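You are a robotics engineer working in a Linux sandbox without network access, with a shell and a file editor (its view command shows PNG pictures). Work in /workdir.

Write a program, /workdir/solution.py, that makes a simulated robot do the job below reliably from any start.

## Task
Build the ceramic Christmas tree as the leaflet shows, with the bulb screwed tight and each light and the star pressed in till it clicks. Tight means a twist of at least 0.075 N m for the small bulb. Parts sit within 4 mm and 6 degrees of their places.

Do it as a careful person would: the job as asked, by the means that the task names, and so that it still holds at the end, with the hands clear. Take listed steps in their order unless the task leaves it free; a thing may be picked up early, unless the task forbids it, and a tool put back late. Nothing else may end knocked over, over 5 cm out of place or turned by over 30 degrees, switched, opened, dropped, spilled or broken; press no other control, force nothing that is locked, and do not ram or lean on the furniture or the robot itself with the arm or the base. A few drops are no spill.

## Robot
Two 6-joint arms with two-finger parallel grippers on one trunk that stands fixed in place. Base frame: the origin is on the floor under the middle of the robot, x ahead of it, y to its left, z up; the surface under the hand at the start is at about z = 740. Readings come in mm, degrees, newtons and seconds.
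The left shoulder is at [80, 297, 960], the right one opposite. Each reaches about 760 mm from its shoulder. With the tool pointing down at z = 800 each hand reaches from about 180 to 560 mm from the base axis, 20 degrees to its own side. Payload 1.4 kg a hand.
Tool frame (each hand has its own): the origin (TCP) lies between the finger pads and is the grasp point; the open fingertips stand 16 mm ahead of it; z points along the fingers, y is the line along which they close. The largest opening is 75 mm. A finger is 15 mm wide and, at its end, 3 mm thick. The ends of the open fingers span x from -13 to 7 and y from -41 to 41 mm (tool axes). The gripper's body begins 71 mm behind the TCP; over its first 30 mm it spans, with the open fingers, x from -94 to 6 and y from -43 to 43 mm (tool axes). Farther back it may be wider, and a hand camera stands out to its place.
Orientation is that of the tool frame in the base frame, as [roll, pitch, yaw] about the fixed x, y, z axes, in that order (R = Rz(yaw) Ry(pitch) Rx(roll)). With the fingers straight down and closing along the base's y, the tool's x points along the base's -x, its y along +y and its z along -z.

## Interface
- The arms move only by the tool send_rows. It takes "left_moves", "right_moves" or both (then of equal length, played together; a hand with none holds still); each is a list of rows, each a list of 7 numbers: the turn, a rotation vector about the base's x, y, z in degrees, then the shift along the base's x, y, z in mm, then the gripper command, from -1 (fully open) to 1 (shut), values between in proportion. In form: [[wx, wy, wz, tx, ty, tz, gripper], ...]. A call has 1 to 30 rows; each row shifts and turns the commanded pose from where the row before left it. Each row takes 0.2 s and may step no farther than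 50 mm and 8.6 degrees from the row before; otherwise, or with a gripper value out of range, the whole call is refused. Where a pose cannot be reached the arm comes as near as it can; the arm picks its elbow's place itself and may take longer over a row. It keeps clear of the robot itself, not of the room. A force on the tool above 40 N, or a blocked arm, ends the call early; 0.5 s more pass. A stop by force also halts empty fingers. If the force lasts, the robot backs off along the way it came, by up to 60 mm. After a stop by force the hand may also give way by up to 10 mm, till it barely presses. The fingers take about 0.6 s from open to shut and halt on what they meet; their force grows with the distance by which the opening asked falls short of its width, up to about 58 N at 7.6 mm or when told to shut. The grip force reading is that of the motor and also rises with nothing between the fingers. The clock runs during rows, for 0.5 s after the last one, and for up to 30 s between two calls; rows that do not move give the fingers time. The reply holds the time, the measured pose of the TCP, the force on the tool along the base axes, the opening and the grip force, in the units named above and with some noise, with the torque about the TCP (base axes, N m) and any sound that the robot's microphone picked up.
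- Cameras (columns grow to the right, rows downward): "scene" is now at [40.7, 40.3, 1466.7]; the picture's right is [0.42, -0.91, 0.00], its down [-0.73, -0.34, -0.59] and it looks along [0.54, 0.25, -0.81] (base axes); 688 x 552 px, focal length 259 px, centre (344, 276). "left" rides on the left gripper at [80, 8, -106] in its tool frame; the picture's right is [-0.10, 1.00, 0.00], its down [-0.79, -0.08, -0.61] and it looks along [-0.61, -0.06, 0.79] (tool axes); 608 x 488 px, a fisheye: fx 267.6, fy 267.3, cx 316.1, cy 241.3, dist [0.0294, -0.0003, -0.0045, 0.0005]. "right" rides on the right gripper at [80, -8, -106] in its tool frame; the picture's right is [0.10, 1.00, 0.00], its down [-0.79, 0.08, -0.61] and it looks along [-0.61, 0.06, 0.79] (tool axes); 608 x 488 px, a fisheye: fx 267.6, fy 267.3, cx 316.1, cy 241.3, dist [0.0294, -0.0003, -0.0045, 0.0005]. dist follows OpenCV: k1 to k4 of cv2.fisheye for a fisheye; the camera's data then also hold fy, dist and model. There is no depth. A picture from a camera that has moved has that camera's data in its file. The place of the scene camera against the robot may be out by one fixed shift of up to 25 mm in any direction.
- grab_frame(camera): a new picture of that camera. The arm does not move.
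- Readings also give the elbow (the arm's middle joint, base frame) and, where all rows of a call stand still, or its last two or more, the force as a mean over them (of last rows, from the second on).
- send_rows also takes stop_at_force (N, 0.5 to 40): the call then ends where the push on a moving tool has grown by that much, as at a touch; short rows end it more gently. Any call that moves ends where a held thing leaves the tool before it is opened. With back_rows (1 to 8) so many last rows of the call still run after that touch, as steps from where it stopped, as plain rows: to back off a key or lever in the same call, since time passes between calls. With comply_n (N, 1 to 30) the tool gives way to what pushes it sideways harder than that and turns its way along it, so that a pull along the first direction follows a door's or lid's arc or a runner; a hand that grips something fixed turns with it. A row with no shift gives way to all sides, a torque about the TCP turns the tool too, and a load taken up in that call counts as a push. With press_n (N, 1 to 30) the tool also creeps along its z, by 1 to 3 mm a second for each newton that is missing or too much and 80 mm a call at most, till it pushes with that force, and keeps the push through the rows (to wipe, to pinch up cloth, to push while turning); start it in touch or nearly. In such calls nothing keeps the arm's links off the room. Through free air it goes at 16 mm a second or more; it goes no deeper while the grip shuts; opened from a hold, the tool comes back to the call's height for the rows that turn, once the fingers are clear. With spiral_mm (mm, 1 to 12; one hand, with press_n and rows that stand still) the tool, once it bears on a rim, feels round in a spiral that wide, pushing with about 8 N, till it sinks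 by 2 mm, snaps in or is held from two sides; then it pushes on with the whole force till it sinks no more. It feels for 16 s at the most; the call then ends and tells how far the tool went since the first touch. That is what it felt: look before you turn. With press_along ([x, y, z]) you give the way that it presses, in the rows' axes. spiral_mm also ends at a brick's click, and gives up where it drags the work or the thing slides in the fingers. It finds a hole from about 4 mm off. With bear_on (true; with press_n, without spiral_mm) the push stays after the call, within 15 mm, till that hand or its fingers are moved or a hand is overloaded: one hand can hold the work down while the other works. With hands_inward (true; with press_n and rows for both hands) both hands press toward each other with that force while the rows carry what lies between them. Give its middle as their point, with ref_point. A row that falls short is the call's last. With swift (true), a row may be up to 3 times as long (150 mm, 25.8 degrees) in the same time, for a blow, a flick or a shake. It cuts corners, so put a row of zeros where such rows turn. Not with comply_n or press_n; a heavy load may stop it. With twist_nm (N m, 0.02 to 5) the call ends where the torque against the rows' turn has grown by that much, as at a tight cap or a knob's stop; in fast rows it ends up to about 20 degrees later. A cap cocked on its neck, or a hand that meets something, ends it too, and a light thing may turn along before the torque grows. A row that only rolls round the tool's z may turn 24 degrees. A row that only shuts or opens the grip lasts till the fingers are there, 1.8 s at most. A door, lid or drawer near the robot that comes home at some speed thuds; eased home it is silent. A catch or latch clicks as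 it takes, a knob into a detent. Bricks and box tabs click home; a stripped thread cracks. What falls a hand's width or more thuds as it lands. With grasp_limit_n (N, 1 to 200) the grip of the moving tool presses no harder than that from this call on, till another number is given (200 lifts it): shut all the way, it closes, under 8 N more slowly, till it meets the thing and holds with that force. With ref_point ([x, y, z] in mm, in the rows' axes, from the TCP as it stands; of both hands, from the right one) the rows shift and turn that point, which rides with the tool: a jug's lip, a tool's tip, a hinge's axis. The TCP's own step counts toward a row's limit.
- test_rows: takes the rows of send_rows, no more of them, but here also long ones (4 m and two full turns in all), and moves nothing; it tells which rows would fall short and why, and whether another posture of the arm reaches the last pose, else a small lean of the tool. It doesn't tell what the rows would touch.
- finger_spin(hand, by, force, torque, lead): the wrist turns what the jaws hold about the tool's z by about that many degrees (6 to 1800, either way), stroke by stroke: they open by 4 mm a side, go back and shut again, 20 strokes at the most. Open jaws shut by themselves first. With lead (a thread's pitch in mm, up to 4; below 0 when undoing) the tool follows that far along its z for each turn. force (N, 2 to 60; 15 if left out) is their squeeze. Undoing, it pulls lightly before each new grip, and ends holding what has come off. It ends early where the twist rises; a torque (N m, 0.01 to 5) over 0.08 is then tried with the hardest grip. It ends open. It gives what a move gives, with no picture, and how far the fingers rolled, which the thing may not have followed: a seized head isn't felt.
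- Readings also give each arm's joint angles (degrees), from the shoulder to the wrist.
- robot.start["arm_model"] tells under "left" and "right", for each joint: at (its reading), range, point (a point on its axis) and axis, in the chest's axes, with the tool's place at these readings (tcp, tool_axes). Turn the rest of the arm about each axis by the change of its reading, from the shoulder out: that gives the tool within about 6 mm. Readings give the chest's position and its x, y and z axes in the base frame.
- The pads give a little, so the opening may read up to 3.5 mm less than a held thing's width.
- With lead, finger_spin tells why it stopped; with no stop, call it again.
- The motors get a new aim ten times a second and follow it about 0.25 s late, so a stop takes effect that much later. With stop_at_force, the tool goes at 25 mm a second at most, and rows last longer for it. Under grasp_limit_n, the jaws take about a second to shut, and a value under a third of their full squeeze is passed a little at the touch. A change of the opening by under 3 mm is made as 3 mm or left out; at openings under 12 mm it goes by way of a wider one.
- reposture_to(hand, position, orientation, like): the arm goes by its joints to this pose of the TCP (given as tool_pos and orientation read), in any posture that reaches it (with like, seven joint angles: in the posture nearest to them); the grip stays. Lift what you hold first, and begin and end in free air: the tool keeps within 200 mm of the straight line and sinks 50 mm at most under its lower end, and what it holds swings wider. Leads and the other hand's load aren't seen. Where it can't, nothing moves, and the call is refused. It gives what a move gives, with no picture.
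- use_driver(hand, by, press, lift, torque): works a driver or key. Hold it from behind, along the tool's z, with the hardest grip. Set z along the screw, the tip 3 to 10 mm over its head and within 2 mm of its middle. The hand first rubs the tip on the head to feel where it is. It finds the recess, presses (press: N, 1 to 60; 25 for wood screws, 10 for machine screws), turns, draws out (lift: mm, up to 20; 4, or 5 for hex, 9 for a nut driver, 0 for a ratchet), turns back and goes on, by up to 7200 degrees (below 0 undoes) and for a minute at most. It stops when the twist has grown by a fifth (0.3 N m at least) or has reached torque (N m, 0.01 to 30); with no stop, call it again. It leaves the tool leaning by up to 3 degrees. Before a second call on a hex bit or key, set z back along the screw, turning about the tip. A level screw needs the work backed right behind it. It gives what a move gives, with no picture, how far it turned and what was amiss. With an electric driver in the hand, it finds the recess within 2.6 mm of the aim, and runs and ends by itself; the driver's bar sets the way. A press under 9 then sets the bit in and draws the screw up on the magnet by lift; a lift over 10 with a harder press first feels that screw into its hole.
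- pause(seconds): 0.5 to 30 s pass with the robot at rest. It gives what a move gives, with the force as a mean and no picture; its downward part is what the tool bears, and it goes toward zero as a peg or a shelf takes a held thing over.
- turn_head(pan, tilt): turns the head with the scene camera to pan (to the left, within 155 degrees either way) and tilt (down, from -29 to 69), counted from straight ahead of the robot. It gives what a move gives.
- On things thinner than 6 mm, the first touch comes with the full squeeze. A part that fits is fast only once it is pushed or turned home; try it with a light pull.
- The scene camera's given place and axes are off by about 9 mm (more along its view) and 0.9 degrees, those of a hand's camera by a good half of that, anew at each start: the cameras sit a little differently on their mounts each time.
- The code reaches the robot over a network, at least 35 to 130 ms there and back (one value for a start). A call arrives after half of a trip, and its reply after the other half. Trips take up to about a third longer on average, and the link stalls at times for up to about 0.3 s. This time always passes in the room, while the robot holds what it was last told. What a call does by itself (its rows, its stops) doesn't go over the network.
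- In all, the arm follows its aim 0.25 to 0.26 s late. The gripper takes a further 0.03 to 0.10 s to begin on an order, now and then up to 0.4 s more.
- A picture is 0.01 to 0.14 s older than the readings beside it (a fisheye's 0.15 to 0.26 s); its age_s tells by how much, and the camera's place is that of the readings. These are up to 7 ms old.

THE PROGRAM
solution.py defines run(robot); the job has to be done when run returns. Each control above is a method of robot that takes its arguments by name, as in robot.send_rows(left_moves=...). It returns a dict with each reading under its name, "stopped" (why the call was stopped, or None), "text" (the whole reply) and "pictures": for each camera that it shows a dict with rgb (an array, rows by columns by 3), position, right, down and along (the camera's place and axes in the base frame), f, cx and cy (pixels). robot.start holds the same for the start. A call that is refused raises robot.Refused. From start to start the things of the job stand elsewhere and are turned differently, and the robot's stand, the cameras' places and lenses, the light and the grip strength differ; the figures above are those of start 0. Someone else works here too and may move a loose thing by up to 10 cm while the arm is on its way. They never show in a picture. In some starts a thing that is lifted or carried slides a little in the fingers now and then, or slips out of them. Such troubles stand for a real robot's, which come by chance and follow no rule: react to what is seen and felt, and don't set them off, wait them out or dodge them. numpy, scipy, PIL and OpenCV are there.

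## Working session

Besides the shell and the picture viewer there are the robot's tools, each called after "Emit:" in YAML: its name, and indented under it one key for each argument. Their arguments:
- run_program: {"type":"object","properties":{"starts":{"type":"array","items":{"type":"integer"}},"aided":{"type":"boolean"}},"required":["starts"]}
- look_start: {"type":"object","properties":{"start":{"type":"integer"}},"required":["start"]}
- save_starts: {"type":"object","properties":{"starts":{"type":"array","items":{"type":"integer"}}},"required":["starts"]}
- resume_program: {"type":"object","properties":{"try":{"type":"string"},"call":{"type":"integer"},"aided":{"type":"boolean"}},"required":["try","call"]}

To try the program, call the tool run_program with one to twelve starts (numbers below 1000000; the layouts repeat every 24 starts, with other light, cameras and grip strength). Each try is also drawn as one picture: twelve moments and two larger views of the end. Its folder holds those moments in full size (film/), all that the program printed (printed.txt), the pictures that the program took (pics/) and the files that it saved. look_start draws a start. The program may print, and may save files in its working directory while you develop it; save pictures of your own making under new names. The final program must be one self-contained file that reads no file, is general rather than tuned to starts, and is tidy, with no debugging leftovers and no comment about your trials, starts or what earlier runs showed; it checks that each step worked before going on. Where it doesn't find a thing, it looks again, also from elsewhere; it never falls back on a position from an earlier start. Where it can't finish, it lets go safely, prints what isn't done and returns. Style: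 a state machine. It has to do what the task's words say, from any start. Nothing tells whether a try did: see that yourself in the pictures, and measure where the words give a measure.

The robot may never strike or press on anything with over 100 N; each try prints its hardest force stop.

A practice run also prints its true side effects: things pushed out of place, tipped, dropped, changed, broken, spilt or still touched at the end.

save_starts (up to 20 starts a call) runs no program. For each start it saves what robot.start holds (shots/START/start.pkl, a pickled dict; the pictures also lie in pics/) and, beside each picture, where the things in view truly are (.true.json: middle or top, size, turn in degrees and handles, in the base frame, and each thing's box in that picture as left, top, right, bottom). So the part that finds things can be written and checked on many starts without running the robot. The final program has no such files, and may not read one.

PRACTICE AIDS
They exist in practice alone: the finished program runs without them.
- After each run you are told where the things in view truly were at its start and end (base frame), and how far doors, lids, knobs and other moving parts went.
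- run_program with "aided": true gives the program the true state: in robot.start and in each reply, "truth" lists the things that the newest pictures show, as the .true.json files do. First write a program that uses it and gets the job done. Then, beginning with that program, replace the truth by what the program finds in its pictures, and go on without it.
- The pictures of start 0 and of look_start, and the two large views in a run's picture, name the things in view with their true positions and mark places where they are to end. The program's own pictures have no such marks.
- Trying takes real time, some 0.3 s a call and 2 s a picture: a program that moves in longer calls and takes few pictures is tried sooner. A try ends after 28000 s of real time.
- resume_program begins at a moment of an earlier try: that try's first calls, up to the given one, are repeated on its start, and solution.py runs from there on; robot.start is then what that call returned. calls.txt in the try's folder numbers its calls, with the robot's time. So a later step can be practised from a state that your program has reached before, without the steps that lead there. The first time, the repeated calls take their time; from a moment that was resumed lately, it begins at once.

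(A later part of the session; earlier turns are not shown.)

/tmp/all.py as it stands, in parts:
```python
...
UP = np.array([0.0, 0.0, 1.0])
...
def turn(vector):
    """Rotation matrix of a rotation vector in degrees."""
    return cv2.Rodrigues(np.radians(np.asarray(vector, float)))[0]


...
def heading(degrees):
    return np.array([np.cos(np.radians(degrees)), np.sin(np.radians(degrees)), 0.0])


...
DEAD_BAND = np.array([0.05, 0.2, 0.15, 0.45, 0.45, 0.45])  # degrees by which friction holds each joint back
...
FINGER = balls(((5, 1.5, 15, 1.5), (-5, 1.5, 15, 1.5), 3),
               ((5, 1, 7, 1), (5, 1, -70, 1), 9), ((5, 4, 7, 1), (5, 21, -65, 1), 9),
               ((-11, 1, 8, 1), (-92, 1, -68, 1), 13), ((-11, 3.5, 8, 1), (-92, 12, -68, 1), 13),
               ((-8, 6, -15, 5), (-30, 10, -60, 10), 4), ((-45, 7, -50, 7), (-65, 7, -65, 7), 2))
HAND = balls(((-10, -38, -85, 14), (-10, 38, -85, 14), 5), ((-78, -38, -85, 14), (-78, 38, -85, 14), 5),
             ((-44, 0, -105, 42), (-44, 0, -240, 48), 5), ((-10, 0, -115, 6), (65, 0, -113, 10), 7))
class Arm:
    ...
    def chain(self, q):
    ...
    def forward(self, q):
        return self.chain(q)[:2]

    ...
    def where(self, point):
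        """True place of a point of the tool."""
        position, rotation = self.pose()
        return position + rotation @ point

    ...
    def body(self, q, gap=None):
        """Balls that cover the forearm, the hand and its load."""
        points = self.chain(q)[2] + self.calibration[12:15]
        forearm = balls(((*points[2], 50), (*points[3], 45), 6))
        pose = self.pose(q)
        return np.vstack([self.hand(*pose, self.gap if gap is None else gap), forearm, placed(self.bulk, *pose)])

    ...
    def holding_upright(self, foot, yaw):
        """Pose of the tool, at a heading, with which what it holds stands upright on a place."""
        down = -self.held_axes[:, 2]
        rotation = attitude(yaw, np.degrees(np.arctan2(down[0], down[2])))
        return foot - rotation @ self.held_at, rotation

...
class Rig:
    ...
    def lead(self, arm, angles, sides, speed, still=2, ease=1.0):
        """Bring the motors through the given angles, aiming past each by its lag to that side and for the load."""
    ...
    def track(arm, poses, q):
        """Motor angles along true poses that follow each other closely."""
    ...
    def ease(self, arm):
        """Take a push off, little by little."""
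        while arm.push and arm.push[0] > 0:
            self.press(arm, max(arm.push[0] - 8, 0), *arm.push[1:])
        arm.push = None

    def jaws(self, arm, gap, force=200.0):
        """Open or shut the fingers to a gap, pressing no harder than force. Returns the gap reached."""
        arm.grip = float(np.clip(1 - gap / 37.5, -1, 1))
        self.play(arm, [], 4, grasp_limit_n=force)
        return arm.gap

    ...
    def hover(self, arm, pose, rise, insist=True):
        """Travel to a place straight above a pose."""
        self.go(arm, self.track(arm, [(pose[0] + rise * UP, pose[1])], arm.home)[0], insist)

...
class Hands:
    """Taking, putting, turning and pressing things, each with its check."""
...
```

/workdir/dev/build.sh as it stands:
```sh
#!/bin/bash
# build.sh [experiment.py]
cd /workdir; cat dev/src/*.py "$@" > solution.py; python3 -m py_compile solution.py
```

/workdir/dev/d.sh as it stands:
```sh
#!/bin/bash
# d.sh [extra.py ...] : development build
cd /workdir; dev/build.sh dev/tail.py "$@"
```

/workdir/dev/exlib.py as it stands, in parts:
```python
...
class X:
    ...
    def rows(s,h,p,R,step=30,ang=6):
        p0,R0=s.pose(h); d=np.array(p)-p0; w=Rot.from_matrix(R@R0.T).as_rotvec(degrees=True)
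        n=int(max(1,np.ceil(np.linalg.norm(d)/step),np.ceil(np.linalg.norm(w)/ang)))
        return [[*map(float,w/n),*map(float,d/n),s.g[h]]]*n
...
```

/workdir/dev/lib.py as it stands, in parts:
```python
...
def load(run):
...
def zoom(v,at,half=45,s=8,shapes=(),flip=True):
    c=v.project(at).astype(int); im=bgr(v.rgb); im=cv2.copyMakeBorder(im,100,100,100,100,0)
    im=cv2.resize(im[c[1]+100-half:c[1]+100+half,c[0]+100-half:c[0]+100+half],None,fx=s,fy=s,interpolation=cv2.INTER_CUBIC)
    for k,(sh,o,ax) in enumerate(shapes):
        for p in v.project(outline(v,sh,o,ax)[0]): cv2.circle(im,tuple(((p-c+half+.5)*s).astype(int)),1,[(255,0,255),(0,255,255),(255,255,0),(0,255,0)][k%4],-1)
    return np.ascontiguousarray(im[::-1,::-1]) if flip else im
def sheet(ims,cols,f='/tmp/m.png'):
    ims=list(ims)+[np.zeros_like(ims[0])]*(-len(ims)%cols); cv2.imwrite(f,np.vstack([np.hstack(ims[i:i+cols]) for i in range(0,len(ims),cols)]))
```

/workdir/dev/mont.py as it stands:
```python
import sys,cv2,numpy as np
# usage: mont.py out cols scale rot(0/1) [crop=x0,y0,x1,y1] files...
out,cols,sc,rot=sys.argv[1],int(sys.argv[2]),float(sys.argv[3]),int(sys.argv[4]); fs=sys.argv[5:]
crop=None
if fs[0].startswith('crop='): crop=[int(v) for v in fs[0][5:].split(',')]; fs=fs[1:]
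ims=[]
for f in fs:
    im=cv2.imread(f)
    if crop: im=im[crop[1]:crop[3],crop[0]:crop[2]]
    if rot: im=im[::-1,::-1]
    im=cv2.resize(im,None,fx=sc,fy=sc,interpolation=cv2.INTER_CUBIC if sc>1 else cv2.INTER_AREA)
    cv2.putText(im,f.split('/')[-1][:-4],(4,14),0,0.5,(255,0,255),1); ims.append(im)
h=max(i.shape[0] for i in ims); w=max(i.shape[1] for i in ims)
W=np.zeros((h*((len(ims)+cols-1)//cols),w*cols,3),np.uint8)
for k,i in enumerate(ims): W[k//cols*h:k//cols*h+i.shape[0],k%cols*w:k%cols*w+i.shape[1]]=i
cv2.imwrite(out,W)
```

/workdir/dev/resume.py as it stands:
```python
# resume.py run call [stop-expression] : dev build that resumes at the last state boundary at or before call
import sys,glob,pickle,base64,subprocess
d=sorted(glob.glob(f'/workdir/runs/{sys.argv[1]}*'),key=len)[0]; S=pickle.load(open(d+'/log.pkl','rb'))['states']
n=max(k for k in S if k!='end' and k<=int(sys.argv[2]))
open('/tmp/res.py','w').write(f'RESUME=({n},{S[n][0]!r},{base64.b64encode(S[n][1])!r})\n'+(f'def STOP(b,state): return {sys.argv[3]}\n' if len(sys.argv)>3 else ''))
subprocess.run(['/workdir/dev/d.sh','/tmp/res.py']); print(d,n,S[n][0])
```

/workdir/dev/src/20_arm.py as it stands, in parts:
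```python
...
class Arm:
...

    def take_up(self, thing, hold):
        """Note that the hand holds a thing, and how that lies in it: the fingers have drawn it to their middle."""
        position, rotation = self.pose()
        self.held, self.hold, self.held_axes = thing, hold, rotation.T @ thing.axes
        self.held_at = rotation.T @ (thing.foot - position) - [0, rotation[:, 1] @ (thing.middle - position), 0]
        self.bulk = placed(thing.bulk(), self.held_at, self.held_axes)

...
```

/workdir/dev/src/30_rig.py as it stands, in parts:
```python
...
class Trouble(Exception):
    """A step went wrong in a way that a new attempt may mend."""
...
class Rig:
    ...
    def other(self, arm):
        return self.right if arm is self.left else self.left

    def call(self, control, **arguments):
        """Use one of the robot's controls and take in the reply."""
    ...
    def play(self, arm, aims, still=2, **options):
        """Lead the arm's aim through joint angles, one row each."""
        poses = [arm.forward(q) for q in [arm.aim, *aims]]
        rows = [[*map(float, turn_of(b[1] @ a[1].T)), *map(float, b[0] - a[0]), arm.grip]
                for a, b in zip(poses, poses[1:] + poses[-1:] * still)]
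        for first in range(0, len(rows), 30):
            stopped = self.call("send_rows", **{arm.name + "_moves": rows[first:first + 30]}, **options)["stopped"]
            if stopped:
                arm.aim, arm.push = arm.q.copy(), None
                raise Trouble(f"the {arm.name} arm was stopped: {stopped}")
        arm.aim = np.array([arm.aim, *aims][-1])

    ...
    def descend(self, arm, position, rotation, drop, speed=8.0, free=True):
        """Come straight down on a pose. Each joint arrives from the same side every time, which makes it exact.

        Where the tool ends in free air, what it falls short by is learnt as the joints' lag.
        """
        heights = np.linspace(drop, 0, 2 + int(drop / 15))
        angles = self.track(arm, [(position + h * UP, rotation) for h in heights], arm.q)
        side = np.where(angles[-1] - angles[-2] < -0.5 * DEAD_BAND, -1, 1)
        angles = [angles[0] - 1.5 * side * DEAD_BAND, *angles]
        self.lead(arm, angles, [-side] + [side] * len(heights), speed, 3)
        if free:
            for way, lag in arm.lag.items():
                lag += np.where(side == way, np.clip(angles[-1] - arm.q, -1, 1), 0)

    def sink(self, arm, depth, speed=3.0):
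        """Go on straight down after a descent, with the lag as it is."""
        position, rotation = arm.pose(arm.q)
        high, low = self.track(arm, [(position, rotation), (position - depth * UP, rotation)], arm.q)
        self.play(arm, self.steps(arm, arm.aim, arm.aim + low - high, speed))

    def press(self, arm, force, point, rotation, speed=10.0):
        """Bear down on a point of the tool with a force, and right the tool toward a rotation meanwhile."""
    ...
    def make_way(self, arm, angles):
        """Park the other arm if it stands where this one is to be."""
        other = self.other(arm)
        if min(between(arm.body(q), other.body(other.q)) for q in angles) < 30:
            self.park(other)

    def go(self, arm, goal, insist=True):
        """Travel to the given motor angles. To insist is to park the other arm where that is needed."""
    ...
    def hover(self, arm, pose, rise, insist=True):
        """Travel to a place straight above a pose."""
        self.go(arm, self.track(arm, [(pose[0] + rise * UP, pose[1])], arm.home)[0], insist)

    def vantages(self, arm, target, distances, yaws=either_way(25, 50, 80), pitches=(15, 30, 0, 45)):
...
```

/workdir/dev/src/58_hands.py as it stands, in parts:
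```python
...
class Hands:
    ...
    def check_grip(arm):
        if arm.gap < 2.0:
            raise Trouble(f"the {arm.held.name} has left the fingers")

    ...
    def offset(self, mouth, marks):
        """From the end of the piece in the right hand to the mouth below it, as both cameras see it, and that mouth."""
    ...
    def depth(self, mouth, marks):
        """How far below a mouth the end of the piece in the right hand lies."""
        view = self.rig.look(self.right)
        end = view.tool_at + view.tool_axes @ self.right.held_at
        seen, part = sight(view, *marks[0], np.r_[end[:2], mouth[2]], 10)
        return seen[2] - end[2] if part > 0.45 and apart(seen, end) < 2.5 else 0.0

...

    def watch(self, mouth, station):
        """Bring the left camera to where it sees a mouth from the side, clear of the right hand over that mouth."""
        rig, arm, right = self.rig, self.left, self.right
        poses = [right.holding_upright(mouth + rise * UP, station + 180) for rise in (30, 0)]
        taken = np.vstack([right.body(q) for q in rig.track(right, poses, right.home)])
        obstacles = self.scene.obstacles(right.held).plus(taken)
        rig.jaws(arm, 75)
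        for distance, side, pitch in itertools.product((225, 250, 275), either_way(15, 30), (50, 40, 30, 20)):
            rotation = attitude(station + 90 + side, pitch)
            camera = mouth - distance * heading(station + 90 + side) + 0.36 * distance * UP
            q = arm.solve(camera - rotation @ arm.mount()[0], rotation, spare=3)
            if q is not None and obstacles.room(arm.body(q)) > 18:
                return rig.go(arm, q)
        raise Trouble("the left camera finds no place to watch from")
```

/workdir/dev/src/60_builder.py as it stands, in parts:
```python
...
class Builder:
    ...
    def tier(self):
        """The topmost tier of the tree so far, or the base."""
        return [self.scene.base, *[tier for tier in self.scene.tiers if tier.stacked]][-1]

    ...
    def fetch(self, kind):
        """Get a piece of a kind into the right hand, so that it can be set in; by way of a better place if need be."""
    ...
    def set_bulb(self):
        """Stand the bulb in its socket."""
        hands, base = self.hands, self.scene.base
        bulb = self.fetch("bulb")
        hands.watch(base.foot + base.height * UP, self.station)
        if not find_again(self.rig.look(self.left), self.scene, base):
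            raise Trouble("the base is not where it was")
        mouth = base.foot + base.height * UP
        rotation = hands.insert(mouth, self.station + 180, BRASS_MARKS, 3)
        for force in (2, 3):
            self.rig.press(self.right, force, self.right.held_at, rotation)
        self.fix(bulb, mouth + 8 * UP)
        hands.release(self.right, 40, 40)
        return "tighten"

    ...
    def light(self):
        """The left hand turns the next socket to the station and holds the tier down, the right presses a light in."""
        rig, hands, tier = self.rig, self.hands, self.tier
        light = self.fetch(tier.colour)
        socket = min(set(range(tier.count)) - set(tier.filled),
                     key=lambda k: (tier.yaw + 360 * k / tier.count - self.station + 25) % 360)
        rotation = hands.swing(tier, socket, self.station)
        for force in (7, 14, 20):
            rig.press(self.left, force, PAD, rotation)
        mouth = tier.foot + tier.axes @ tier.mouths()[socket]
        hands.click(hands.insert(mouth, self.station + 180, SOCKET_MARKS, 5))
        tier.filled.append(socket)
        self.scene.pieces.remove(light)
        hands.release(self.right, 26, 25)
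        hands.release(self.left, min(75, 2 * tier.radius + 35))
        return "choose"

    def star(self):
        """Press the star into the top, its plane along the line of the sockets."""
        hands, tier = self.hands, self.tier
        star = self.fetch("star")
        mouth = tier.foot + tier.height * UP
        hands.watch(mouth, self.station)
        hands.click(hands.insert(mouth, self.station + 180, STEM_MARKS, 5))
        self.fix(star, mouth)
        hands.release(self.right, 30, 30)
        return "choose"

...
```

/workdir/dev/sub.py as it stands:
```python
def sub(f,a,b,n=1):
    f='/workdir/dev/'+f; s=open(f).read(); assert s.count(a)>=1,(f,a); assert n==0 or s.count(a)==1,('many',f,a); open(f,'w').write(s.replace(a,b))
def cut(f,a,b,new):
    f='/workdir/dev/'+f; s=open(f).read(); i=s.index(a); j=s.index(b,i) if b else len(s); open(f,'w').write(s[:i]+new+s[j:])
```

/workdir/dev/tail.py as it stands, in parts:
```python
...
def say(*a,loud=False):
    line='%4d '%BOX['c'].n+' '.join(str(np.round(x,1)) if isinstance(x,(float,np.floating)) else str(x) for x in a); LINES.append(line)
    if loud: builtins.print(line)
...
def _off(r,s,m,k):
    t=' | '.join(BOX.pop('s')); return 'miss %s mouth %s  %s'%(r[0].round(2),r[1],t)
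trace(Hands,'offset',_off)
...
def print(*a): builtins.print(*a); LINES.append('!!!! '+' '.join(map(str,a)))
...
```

View /tmp/m.png

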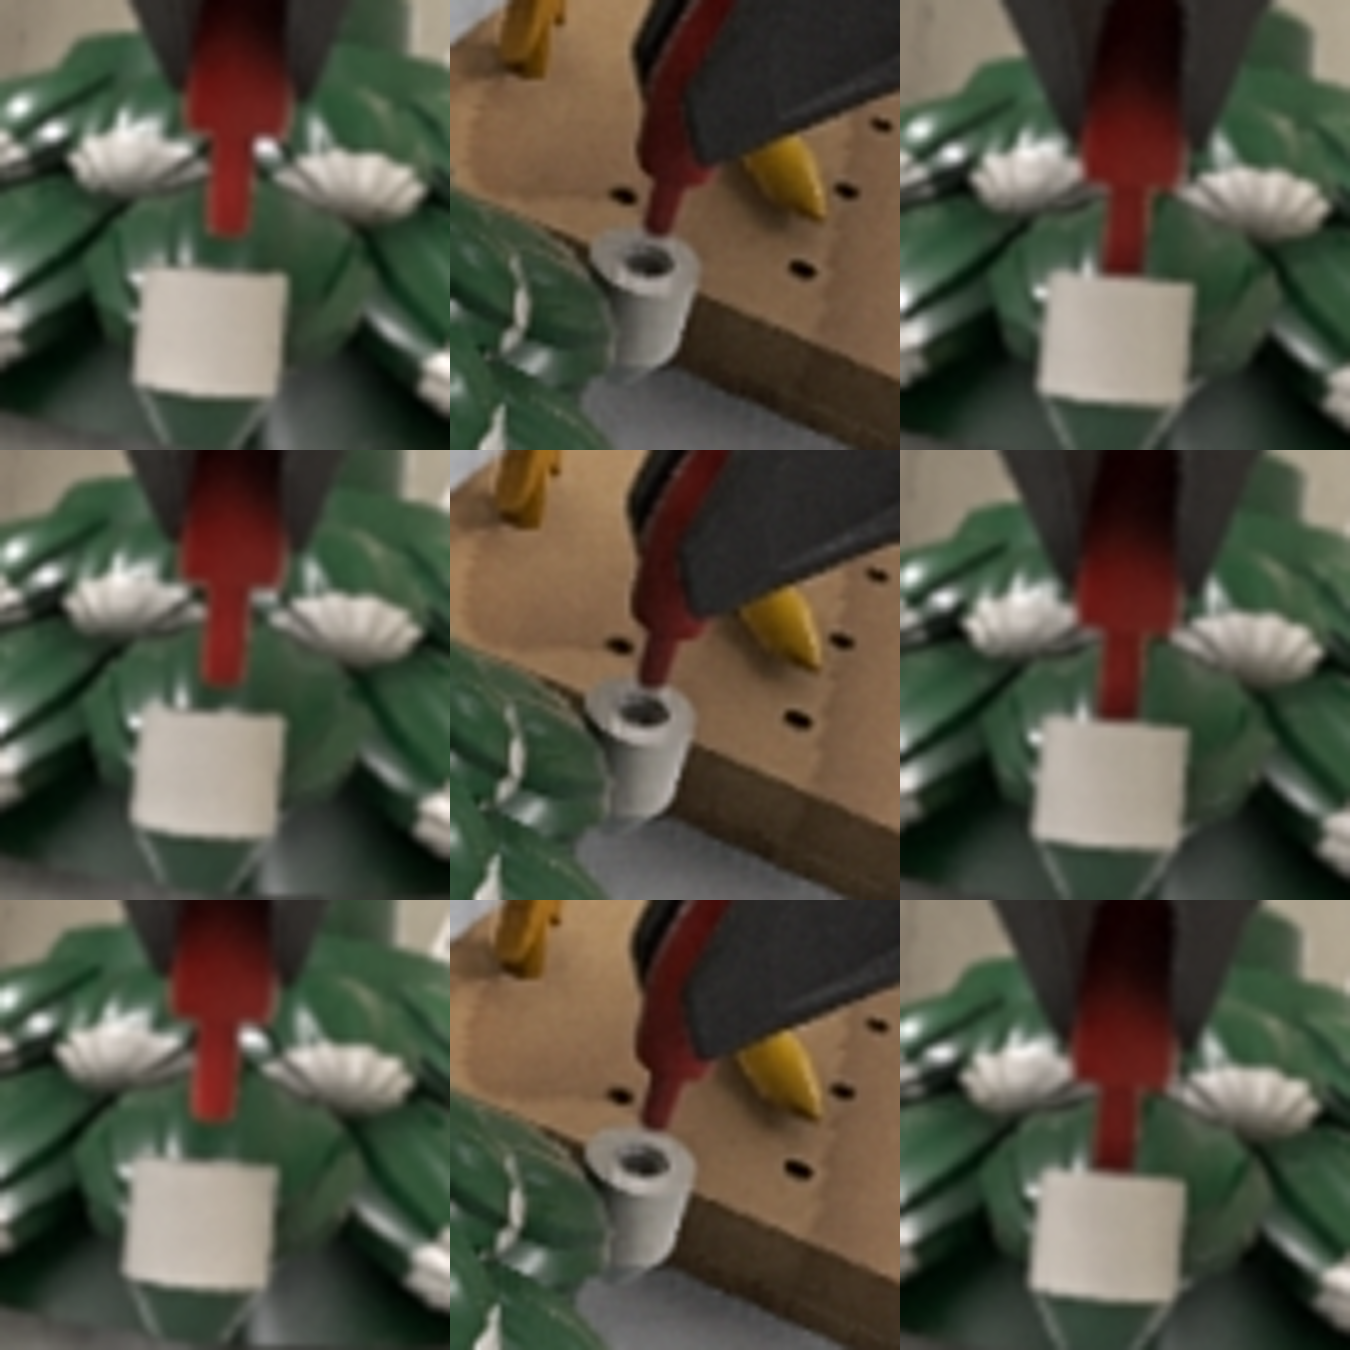

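```bash
cd /workdir/dev; cat > ex/d1.py <<'E'

def desc(self, arm, position, rotation, drop, speed, ease, pre, still):
    heights = np.linspace(drop, 0, 2 + int(drop / 15))
    angles = self.track(arm, [(position + h * UP, rotation) for h in heights], arm.q)
    side = np.where(angles[-1] - angles[-2] < -0.5 * DEAD_BAND, -1, 1)
    angles = [q - pre * side * DEAD_BAND * h / drop for q, h in zip(angles, heights)]
    self.lead(arm, angles[:1] + angles, [-side] + [side] * len(heights), speed, still, ease)
    return angles[-1]
def insert(self, mouth, yaw, marks, depth):
    rig, arm = self.rig, self.right
    goal = mouth + 9 * UP; pose = arm.holding_upright(goal, yaw)
    rig.hover(arm, pose, 15, insist=False)
    for v in [(14,8,1,1.5,2),(14,6,1.6,1.5,2),(10,4,1,1.5,2),(8,4,1.5,2.5,1)]:
        E=[];Q=[]; t=time.time(); s=BOX['c'].last['time_s']
        for k in range(5):
            q=desc(rig,arm,*pose,*v); E.append(turn([0,0,-yaw])@(arm.where(arm.held_at)-goal)); Q.append(arm.q-q)
        say(v,'mean',np.mean(E,0).round(2).tolist(),'sd',np.std(E,0).round(2).tolist(),np.std(Q,0).round(2).tolist(),'real',(time.time()-t)/5,'sim',(BOX['c'].last['time_s']-s)/5,loud=True)
    rig.ease(self.left); t=time.time(); desc(rig,arm,*pose,*v); say('eased',time.time()-t,loud=True)
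    rig.jaws(self.left,75); t=time.time(); desc(rig,arm,*pose,*v); say('open',time.time()-t,loud=True)
    raise SystemExit
Hands.insert=insert
E
python3 resume.py 032_start0 231; ./d.sh /tmp/res.py dev/ex/d1.py
```

```text
/workdir/runs/032_start0 231 light
```

Emit:
resume_program:
  try: "032_start0"
  call: 231

```text
start 0: the program ran to its end; ended at 645 s after 43 calls; force stops 0; side effects: tree red4 is still touched; picture: runs/034_start0/film.png
truly, at the start (base frame, mm): tree base middle [464.0, 243.0, 763.0], turned -87.0 degrees; large tree tier middle [435.0, 441.0, 776.0], turned -180.0 degrees; middle tree tier middle [317.0, 671.0, 773.0], turned 151.0 degrees; small tree tier middle [595.0, 642.0, 781.0], turned -55.0 degrees; small bulb middle [274.0, -16.0, 751.0], turned -138.0 degrees; red peg light middle [292.0, -171.0, 746.0], turned -46.0 degrees; red peg light middle [588.0, -11.0, 746.0], turned -21.0 degrees; red peg light middle [282.0, 133.0, 746.0], turned -61.0 degrees; red peg light middle [391.0, 132.0, 746.0], turned -155.0 degrees; red peg light middle [507.0, -215.0, 746.0], turned 58.0 degrees; yellow peg light middle [264.0, 220.0, 746.0], turned -22.0 degrees; yellow peg light middle [577.0, 218.0, 746.0], turned -156.0 degrees; yellow peg light middle [478.0, 112.0, 746.0], turned 149.0 degrees; yellow peg light middle [368.0, -179.0, 746.0], turned 52.0 degrees; yellow peg light middle [543.0, 124.0, 746.0], turned -164.0 degrees; blue peg light middle [340.0, 228.0, 746.0], turned -150.0 degrees
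truly, at the end (base frame, mm): tree base middle [454.0, 203.0, 763.0], turned -89.0 degrees; large tree tier middle [453.0, 203.0, 811.0], turned 112.0 degrees; middle tree tier middle [317.0, 671.0, 773.0], turned 151.0 degrees; small tree tier middle [595.0, 642.0, 781.0], turned -55.0 degrees; small bulb middle [454.0, 203.0, 802.0], turned -134.0 degrees; red peg light middle [292.0, -171.0, 746.0], turned -46.0 degrees; red peg light middle [588.0, -11.0, 746.0], turned -21.0 degrees; red peg light middle [658.0, -122.0, 746.0], turned -170.0 degrees; red peg light middle [282.0, 133.0, 746.0], turned -61.0 degrees; red peg light middle [398.0, 134.0, 823.0], turned 164.0 degrees; red peg light middle [507.0, -215.0, 746.0], turned 58.0 degrees; yellow peg light middle [264.0, 220.0, 746.0], turned -22.0 degrees; yellow peg light middle [357.0, -4.0, 765.0], turned -135.0 degrees; yellow peg light middle [402.0, 35.0, 765.0], turned 44.0 degrees; blue peg light middle [527.0, -73.0, 746.0], turned -132.0 degrees; blue peg light middle [235.0, 97.0, 746.0], turned -69.0 degrees
 253 (14, 8, 1, 1.5, 2) mean [-0.12, -0.58, 0.53] sd [0.27, 0.36, 0.43] [0.04, 0.12, 0.08, 0.19, 0.14, 0.02] real 6.1 sim 2.1
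 258 (14, 6, 1.6, 1.5, 2) mean [0.16, -0.3, 1.11] sd [0.26, 0.31, 0.33] [0.06, 0.06, 0.09, 0.28, 0.05, 0.07] real 6.9 sim 2.6
 263 (10, 4, 1, 1.5, 2) mean [0.66, 0.0, 1.22] sd [0.14, 0.39, 0.49] [0.06, 0.09, 0.11, 0.28, 0.15, 0.05] real 5.2 sim 2.4
 268 (8, 4, 1.5, 2.5, 1) mean [0.8, -0.16, 0.76] sd [0.47, 0.31, 0.45] [0.03, 0.05, 0.07, 0.21, 0.08, 0.14] real 6.5 sim 2.6
 272 eased 6.6
 274 open 5.0
 274 end light real 218 {'send_rows': (41, 213), 'grab_frame': (2, 3)}
```

```bash
cd /workdir/dev; cat > t.py <<'E'
from sub import *
cut('src/30_rig.py','''        angles = [angles[0] - 1.5 * side''','    def sink(','''        angles = [q - 1.5 * side * DEAD_BAND * h / drop for q, h in zip(angles, heights)]
        self.lead(arm, angles[:1] + angles, [-side] + [side] * len(heights), speed)
        if free:
            for way, lag in arm.lag.items():
                lag += np.where(side == way, 0.4 * np.clip(angles[-1] - arm.q, -1, 1), 0)

''')
cut('src/58_hands.py','    def insert(self','    def watch(self','''    def insert(self, mouth, yaw, marks):
        """Bring the piece in the right hand over a mouth and sink it in. Returns the tool's rotation.

        It comes down a little short of the mouth: as the wrist gives way, its end slides on and drops in.
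        """
        rig, arm, piece = self.rig, self.right, self.right.held
        rig.hover(arm, arm.holding_upright(mouth, yaw), 18, insist=False)
        self.check_grip(arm)
        for attempt in range(8):
            miss, mouth = self.offset(mouth, marks)
            ahead, aside, below = miss @ turn([0, 0, yaw])
            pose = arm.holding_upright(arm.where(arm.held_at) + miss + 4 * UP - 1.3 * heading(yaw), yaw)
            if attempt and 0.3 < ahead < 2.4 and abs(aside) < 0.6 + 0.05 * attempt and -8 < below < -1:
                rig.clicked = False
                rig.sink(arm, 7 - below)
                rig.press(arm, 3, arm.held_at, pose[1])
                if rig.clicked or self.depth(mouth, marks) > 1.8:
                    return pose[1]
                arm.push = None
                rig.descend(arm, *pose, 12)
            else:
                rig.descend(arm, *pose, 12)
        raise Trouble(f"the {piece.name} does not find its way in")

    def click(self, rotation):
        """Press the piece in the right hand home, ever harder till it is heard to click."""
        for force in (6, 10, 14, 18, 22, 25):
            self.rig.press(self.right, force, self.right.held_at, rotation)
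            if self.rig.clicked:
                return
        raise Trouble(f"the {self.right.held.name} does not click")

''')
sub('src/58_hands.py','''                rig.descend(arm, *pose, 12)
            else:
                rig.descend(arm, *pose, 12)
''','''            rig.descend(arm, *pose, 12)
''')
sub('src/60_builder.py','''BRASS_MARKS, 3)
        for force in (2, 3):
            self.rig.press(self.right, force, self.right.held_at, rotation)
''','''BRASS_MARKS)
        self.rig.press(self.right, 3, self.right.held_at, rotation)
''')
sub('src/60_builder.py','SOCKET_MARKS, 5)','SOCKET_MARKS)')
sub('src/60_builder.py','STEM_MARKS, 5)','STEM_MARKS)')
sub('src/60_builder.py','for force in (7, 14, 20):','for force in (9, 20):')
sub('tail.py',"'miss %s mouth %s  %s'%(r[0].round(2),r[1],t)","'miss %s mouth %s  %s'%(r[0]@turn([0,0,BOX['b'].station+180]),r[1],t)")
E
python3 t.py; python3 resume.py 032_start0 231 "len(b.scene.tiers[0].filled)>=3"
```

```text
/workdir/runs/032_start0 231 light
```

Emit:
resume_program:
  try: "032_start0"
  call: 231
  aided: true

```text
start 0: the program ran to its end; ended at 574 s after 12 calls; force stops 0; side effects: tree red4 is still touched; picture: runs/035_start0/film.png
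truly, at the start (base frame, mm): tree base middle [464.0, 243.0, 763.0], turned -87.0 degrees; large tree tier middle [435.0, 441.0, 776.0], turned -180.0 degrees; middle tree tier middle [317.0, 671.0, 773.0], turned 151.0 degrees; small tree tier middle [595.0, 642.0, 781.0], turned -55.0 degrees; small bulb middle [274.0, -16.0, 751.0], turned -138.0 degrees; red peg light middle [292.0, -171.0, 746.0], turned -46.0 degrees; red peg light middle [588.0, -11.0, 746.0], turned -21.0 degrees; red peg light middle [282.0, 133.0, 746.0], turned -61.0 degrees; red peg light middle [391.0, 132.0, 746.0], turned -155.0 degrees; red peg light middle [507.0, -215.0, 746.0], turned 58.0 degrees; yellow peg light middle [264.0, 220.0, 746.0], turned -22.0 degrees; yellow peg light middle [577.0, 218.0, 746.0], turned -156.0 degrees; yellow peg light middle [478.0, 112.0, 746.0], turned 149.0 degrees; yellow peg light middle [368.0, -179.0, 746.0], turned 52.0 degrees; yellow peg light middle [543.0, 124.0, 746.0], turned -164.0 degrees; blue peg light middle [340.0, 228.0, 746.0], turned -150.0 degrees
truly, at the end (base frame, mm): tree base middle [454.0, 203.0, 763.0], turned -89.0 degrees; large tree tier middle [453.0, 204.0, 811.0], turned 142.0 degrees; middle tree tier middle [317.0, 671.0, 773.0], turned 151.0 degrees; small tree tier middle [595.0, 642.0, 781.0], turned -55.0 degrees; small bulb middle [454.0, 203.0, 802.0], turned -134.0 degrees; red peg light middle [292.0, -171.0, 746.0], turned -46.0 degrees; red peg light middle [588.0, -11.0, 746.0], turned -21.0 degrees; red peg light middle [658.0, -122.0, 746.0], turned -170.0 degrees; red peg light middle [282.0, 133.0, 746.0], turned -61.0 degrees; red peg light middle [399.0, -49.0, 812.0], turned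 -164.0 degrees; red peg light middle [507.0, -215.0, 746.0], turned 58.0 degrees; yellow peg light middle [264.0, 220.0, 746.0], turned -22.0 degrees; yellow peg light middle [356.0, -3.0, 765.0], turned -135.0 degrees; yellow peg light middle [354.0, -93.0, 765.0], turned -146.0 degrees; yellow peg light middle [368.0, -179.0, 746.0], turned 52.0 degrees; yellow peg light middle [401.0, 36.0, 765.0], turned 44.0 degrees
light: the large tier is not well in the fingers
 243 Traceback (most recent call last):
  File "solution.py", line 1985, in run
    state=b.step(state) if hasattr(b,'step') else getattr(b,state)()
          
  File "solution.py", line 1694, in step
    following = getattr(self, state)()
  File "solution.py", line 1934, in recover
    raise RuntimeError("recover")
RuntimeError: recover

 243 end recover real 28 {'send_rows': (10, 25), 'grab_frame': (2, 3)}
```

```bash
cd /workdir; cat runs/035_start0/log.txt | cut -c1-250 | head -14
```

```text
 231 == light t 555.0 real 0
 231  take red light [409.9 -51.8 764.2] right 105 -25 28.7
 232   jaws r 50 -> 50.4 (0 N) F [ 0.1 -1.7  1. ]
 235   again red light True [409.8 -54.3 764.2] d [-0.1 -2.5  0. ] yaw 105.4 0.1 [([401.0, -47.0, 765.0], -164.0, 90, [757.0, 773.0])]
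 236   jaws r 28.7 -> 28.6 (0 N) F [0.2 2.  0.2]
 237   descend r at [408.  -47.8 775.6] err [-1.6 -0.7  1.1] F [0.5 0.7 2.5]
 238   jaws r 0 -> 10.6 (58 N) F [-2.7 -1.5  2.4]
 239   lift r gap 10.6 F [ 0.5  0.4 -0.6]
 239  take large tier [467.2 196.2 842. ] left -9 25 75
 241   again large tier True [467.4 196.  840.9] d [ 0.2 -0.2 -1.1] yaw -38.9 -0.0 [([453.0, 204.0, 811.0], 142.0, 0, [775.0, 847.0])]
 242    TEXT left hand out of reach, approached as far as the arm can: row 1 (row 1: the arm would meet the other arm; short by 7.0 mm and 1.0 degrees)
 242   descend l at [463.2 196.7 850. ] err [ 0.7  2.9 45.7] F [ 1.9  1.  -0.3]
 243   jaws l 0 -> 0.0 (43 N) F [ 1.5 -0.4 -0.4]
!!!! light: the large tier is not well in the fingers
```

```bash
cd /workdir/dev; cat > t.py <<'E'
from lib import *
b,V,S=load('035_start0')
L,R=b.left,b.right
A,B=L.body(L.q,75),R.body(R.q)
D=cdist(A[:,:3],B[:,:3])-A[:,3:]-B[:,3]; i,j=np.unravel_index(D.argmin(),D.shape); print(D.min(),i,j,len(FINGER)*2,len(HAND),A[i],B[j])
for a in(L,R): print(a.q,a.chain(a.q)[2], a.pose()[0], a.forward(a.q)[0])
E
python3 t.py; grep -rl "would meet" ../runs/*/log.txt ../runs/*/printed.txt
```

```text
43.76931681853338 117 120 106 22 [ 444.49  200.45 1040.08   43.5 ] [ 370.16   89.01 1021.3    48.  ]
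[ 13.74  21.27 100.35  37.13  92.62   4.88] [[  60.    300.    919.1 ]
 [  79.39  295.21  960.  ]
 [ 172.44  272.5  1206.02]
 [ 405.68  215.42 1128.7 ]
 [ 467.56  200.3  1074.01]
 [ 444.49  207.57 1026.85]] [463.65 198.67 895.78] [451.6 208.2 888.8]
[ 48.76  61.7   55.43  79.04 108.53 -54.7 ] [[  60.   -300.    919.1 ]
 [  73.15 -284.91  960.  ]
 [ 226.35 -110.16 1085.19]
 [ 388.13   74.41 1026.92]
 [ 399.67   87.41  944.81]
 [ 376.9    44.46  923.68]] [406.95 -48.83 822.98] [397.  -47.4 822.4]
../runs/035_start0/log.txt
```

View /workdir/runs/035_start0/film.png

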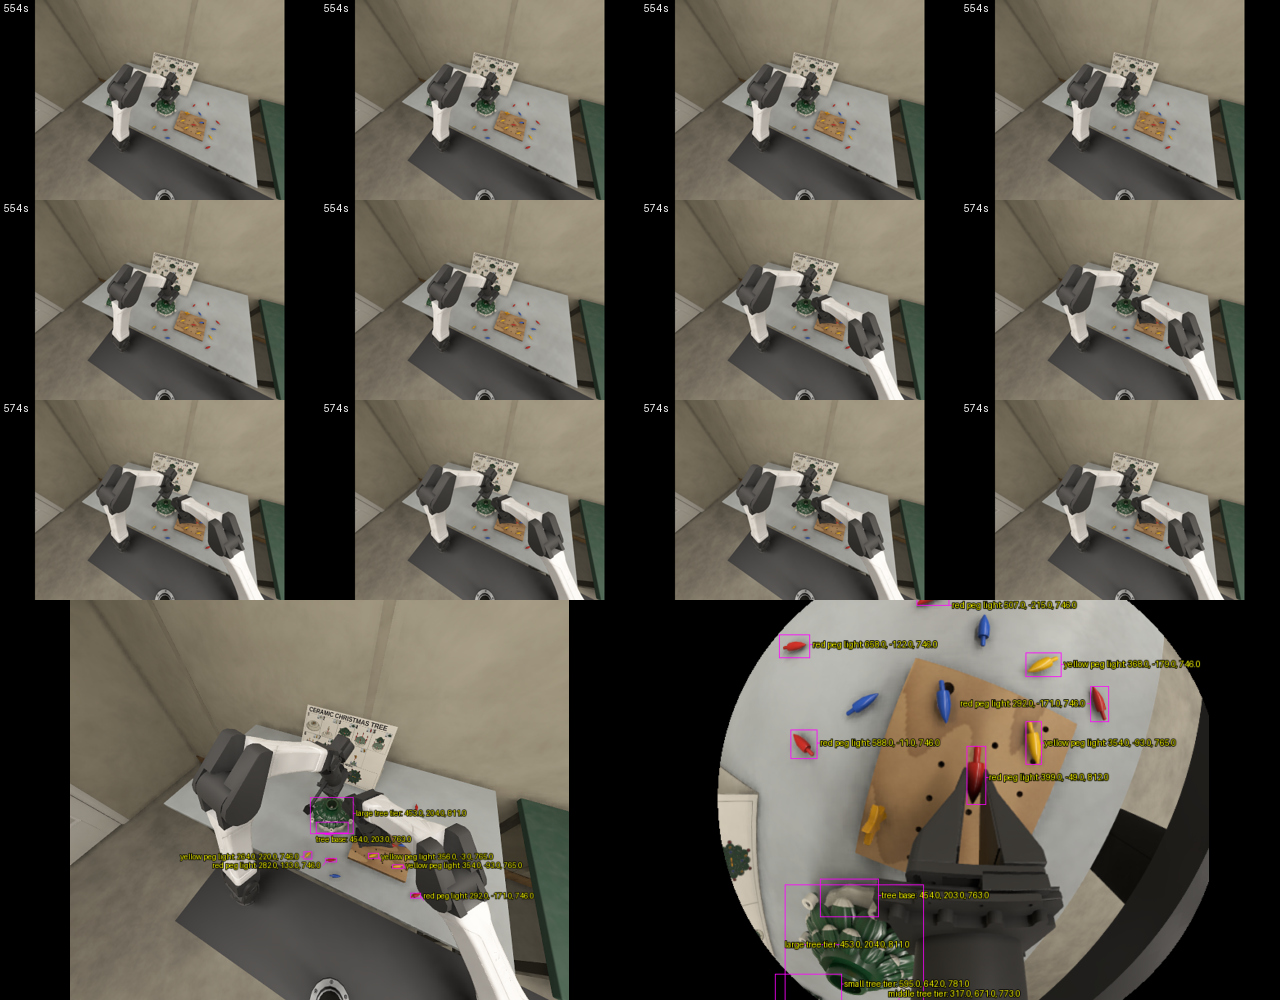

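```bash
cd /workdir/dev; cat > t.py <<'E'
from sub import *
sub('src/20_arm.py','''    def take_up(self''','''    def berth(self):
        """Balls that the other arm keeps out of: the robot wants more room round wrist and forearm."""
        body = self.body(self.q)
        body[body[:, 3] > 44, 3] += 35
        return body

    def take_up(self''')
sub('src/30_rig.py','other.body(other.q)','other.berth()',0)
sub('src/30_rig.py','''            stopped = self.call("send_rows", **{arm.name + "_moves": rows[first:first + 30]}, **options)["stopped"]
            if stopped:
                arm.aim, arm.push = arm.q.copy(), None
                raise Trouble(f"the {arm.name} arm was stopped: {stopped}")
''','''            reply = self.call("send_rows", **{arm.name + "_moves": rows[first:first + 30]}, **options)
            if reply["stopped"] or "out of reach" in reply["text"]:
                arm.aim, arm.push = arm.q.copy(), None
                raise Trouble(f"the {arm.name} arm was stopped: {reply['stopped'] or 'out of reach'}")
''')
sub('src/30_rig.py','''        self.go(arm, self.track(arm, [(pose[0] + rise * UP, pose[1])], arm.home)[0], insist)
''','''        self.go(arm, self.track(arm, [(pose[0] + rise * UP, pose[1])], arm.home)[0], insist)
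''')
sub('src/60_builder.py','''        light = self.fetch(tier.colour)
''','''        light = self.fetch(tier.colour)
        beside = tier.foot + (tier.ring + 60) * heading(self.station)
        rig.hover(self.right, self.right.holding_upright(beside, self.station + 180), 55)
''')
E
python3 t.py; python3 resume.py 032_start0 231 "len(b.scene.tiers[0].filled)>=3"
```

```text
/workdir/runs/032_start0 231 light
```

Emit:
resume_program:
  try: "032_start0"
  call: 231
  aided: true

```text
start 0: the program ran to its end; ended at 619 s after 47 calls; force stops 0; side effects: tree large is still touched; tree red4 is still touched; picture: runs/036_start0/film.png
truly, at the start (base frame, mm): tree base middle [464.0, 243.0, 763.0], turned -87.0 degrees; large tree tier middle [435.0, 441.0, 776.0], turned -180.0 degrees; middle tree tier middle [317.0, 671.0, 773.0], turned 151.0 degrees; small tree tier middle [595.0, 642.0, 781.0], turned -55.0 degrees; small bulb middle [274.0, -16.0, 751.0], turned -138.0 degrees; red peg light middle [292.0, -171.0, 746.0], turned -46.0 degrees; red peg light middle [588.0, -11.0, 746.0], turned -21.0 degrees; red peg light middle [282.0, 133.0, 746.0], turned -61.0 degrees; red peg light middle [391.0, 132.0, 746.0], turned -155.0 degrees; red peg light middle [507.0, -215.0, 746.0], turned 58.0 degrees; yellow peg light middle [264.0, 220.0, 746.0], turned -22.0 degrees; yellow peg light middle [577.0, 218.0, 746.0], turned -156.0 degrees; yellow peg light middle [478.0, 112.0, 746.0], turned 149.0 degrees; yellow peg light middle [368.0, -179.0, 746.0], turned 52.0 degrees; yellow peg light middle [543.0, 124.0, 746.0], turned -164.0 degrees; blue peg light middle [340.0, 228.0, 746.0], turned -150.0 degrees
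truly, at the end (base frame, mm): tree base middle [454.0, 203.0, 763.0], turned -89.0 degrees; large tree tier middle [455.0, 203.0, 811.0], turned 113.0 degrees; middle tree tier middle [317.0, 671.0, 773.0], turned 151.0 degrees; red peg light middle [292.0, -171.0, 746.0], turned -46.0 degrees; red peg light middle [588.0, -11.0, 746.0], turned -21.0 degrees; red peg light middle [282.0, 133.0, 746.0], turned -61.0 degrees; red peg light middle [398.0, 128.0, 814.0], turned 165.0 degrees; red peg light middle [507.0, -215.0, 746.0], turned 58.0 degrees; yellow peg light middle [264.0, 220.0, 746.0], turned -22.0 degrees; yellow peg light middle [357.0, -4.0, 765.0], turned -135.0 degrees; yellow peg light middle [402.0, 36.0, 765.0], turned 47.0 degrees; blue peg light middle [445.0, -97.0, 765.0], turned -152.0 degrees; blue peg light middle [527.0, -73.0, 746.0], turned -132.0 degrees; blue peg light middle [235.0, 97.0, 746.0], turned -69.0 degrees; star middle [467.0, 26.0, 776.0], turned -90.0 degrees; peg block middle [403.0, -25.0, 749.0], turned -90.0 degrees
light: the right arm was stopped: stopped in row 3 (right hand): the arm was blocked; the commanded pose is now the measured one
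 278 Traceback (most recent call last):
  File "solution.py", line 1993, in run
    state=b.step(state) if hasattr(b,'step') else getattr(b,state)()
          
  File "solution.py", line 1700, in step
    following = getattr(self, state)()
  File "solution.py", line 1942, in recover
    raise RuntimeError("recover")
RuntimeError: recover

 278 end recover real 187 {'send_rows': (32, 158), 'grab_frame': (15, 27)}
```

```bash
cd /workdir; cat runs/036_start0/log.txt | cut -c1-250 | head -44 | tail -34; cd dev; cat > t.py <<'E'
from lib import *
b,V,S=load('036_start0')
ims=[]
for k in range(-9,0):
    r=V[len(V)+k]; a=b.right;m=np.array([412.6,122.2,798.5])
    ims.append(zoom(r,m+5*UP,s=5))
sheet(ims,3)
E
python3 t.py; cd ..; python3 dev/mont.py /tmp/m2.png 1 1 0 runs/036_start0/film.png
```

```text
 244   descend l at [462.8 197.7 849.5] err [-0.3  1.4 -0.3] F [-0.2  0.6  0.4]
 245   jaws l 0 -> 49.7 (58 N) F [-4.2  1.6 10.2]
 247   press l 9 at [463.  201.1 840.9] F [ 2.6 -1.7  9.7]
 248   press l 20 at [461.5 202.1 839.5] F [-0.1 -0.6 18.1]
 251   offset miss [  1.5  -2.5 -15.6] mouth [413.9 125.9 797.7]  w [ 2.1 -1.3  1.1] 0.98 | d [ 3.4 -0.4  1.6] 1.00 | r [-0.1  0.1 -2. ] 0.81 | r [-0.7 -0.5  0.5] 0.66
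 252   descend r at [406.  116.2 828.5] err [-1.   1.1  0.5] F [ 0.1 -0.5  1.1]
 254   offset miss [ 0.4 -3.2 -3.8] mouth [415.4 124.9 798.1]  w [ 1.5 -1.   0.4] 0.98 | d [1.2 0.1 0.3] 1.00 | r [0. 0. 0.] 0.86 | r [ 0.1 -0.5  0.8] 0.67
 255   descend r at [406.8 114.3 829.1] err [ 0.2 -0.2 -0. ] F [ 0.6 -0.1  0.4]
 257   offset miss [ 1.2  0.3 -4.7] mouth [415.4 124.9 797.4]  w [-0.  -0.  -0.7] 1.00 | d [-0.3  0.2 -0.3] 1.00 | r [-0.   0.   0.1] 0.82 | r [ 0.1 -0.1  0.1] 0.64
 258   sink r 11.7 at [416.  125.8 796.2] F [-5.3 -6.1  7.6]
 259   press r 3 at [414.2 126.5 796.3] F [1.4 0.8 1. ]
 260   depth 1.7 ['w [ 0.2 -0.1  3.3] 1.00']
 261   descend r at [406.8 114.1 828.4] err [-0.2  0.7  0.8] F [-0.9 -1.1  0.8]
 263   offset miss [ 0.7 -0.7 -4.2] mouth [415.5 124.9 798.1]  w [ 0.1 -0.   0.6] 0.98 | d [-0.2 -0.1  0. ] 1.00 | r [0.  0.  0.1] 0.84 | r [ 0.4 -0.1  0.3] 0.67
 264   sink r 11.2 at [415.  125.7 795.6] F [-4.1 -7.3  8.6]
 265   press r 3 at [413.5 126.1 796.4] F [ 2.1  2.5 -0.4]
 266   depth 1.7 ['w [ 0.2 -0.1  2.8] 1.00']
 267   descend r at [406.7 113.8 829. ] err [-1.   0.8  0.3] F [0.8 0.2 0.7]
 269   offset miss [ 1.2 -0.4 -4.4] mouth [414.8 125.4 798.1]  w [-0.7  0.5  0. ] 0.98 | d [-0.2  0.3 -0.4] 1.00 | r [ 0.1 -0.   0. ] 0.87 | r [0.4 0.  0.1] 0.69
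 270   sink r 11.4 at [415.2 125.5 795.5] F [-6.3 -8.5  8.7]
 271   press r 3 at [413.9 125.1 795.7] F [1.6 0.5 1.3]
 272   depth 1.9 ['w [ 0.2 -0.1  2.2] 0.98']
 273   press r 6 at [412.6 125.  794.5] F [4.  4.7 1.6]
 274   press r 10 at [411.4 123.5 791.7] F [4.4 3.7 6. ]
 275   press r 14 at [409.8 120.7 787.9] F [4.6 5.9 8. ]
 276   press r 18 at [406.5 117.1 783.5] F [ 6.1  6.4 11.6]
 277   press r 22 at [404.6 114.4 780.9] F [ 6.4  8.  16.6]
 278   press FAILED 
!!!! light: the right arm was stopped: stopped in row 3 (right hand): the arm was blocked; the commanded pose is now the measured one
 278 == recover t 619.4 real 187
 278 Traceback (most recent call last):
  File "solution.py", line 1993, in run
    state=b.step(state) if hasattr(b,'step') else getattr(b,state)()
          
```

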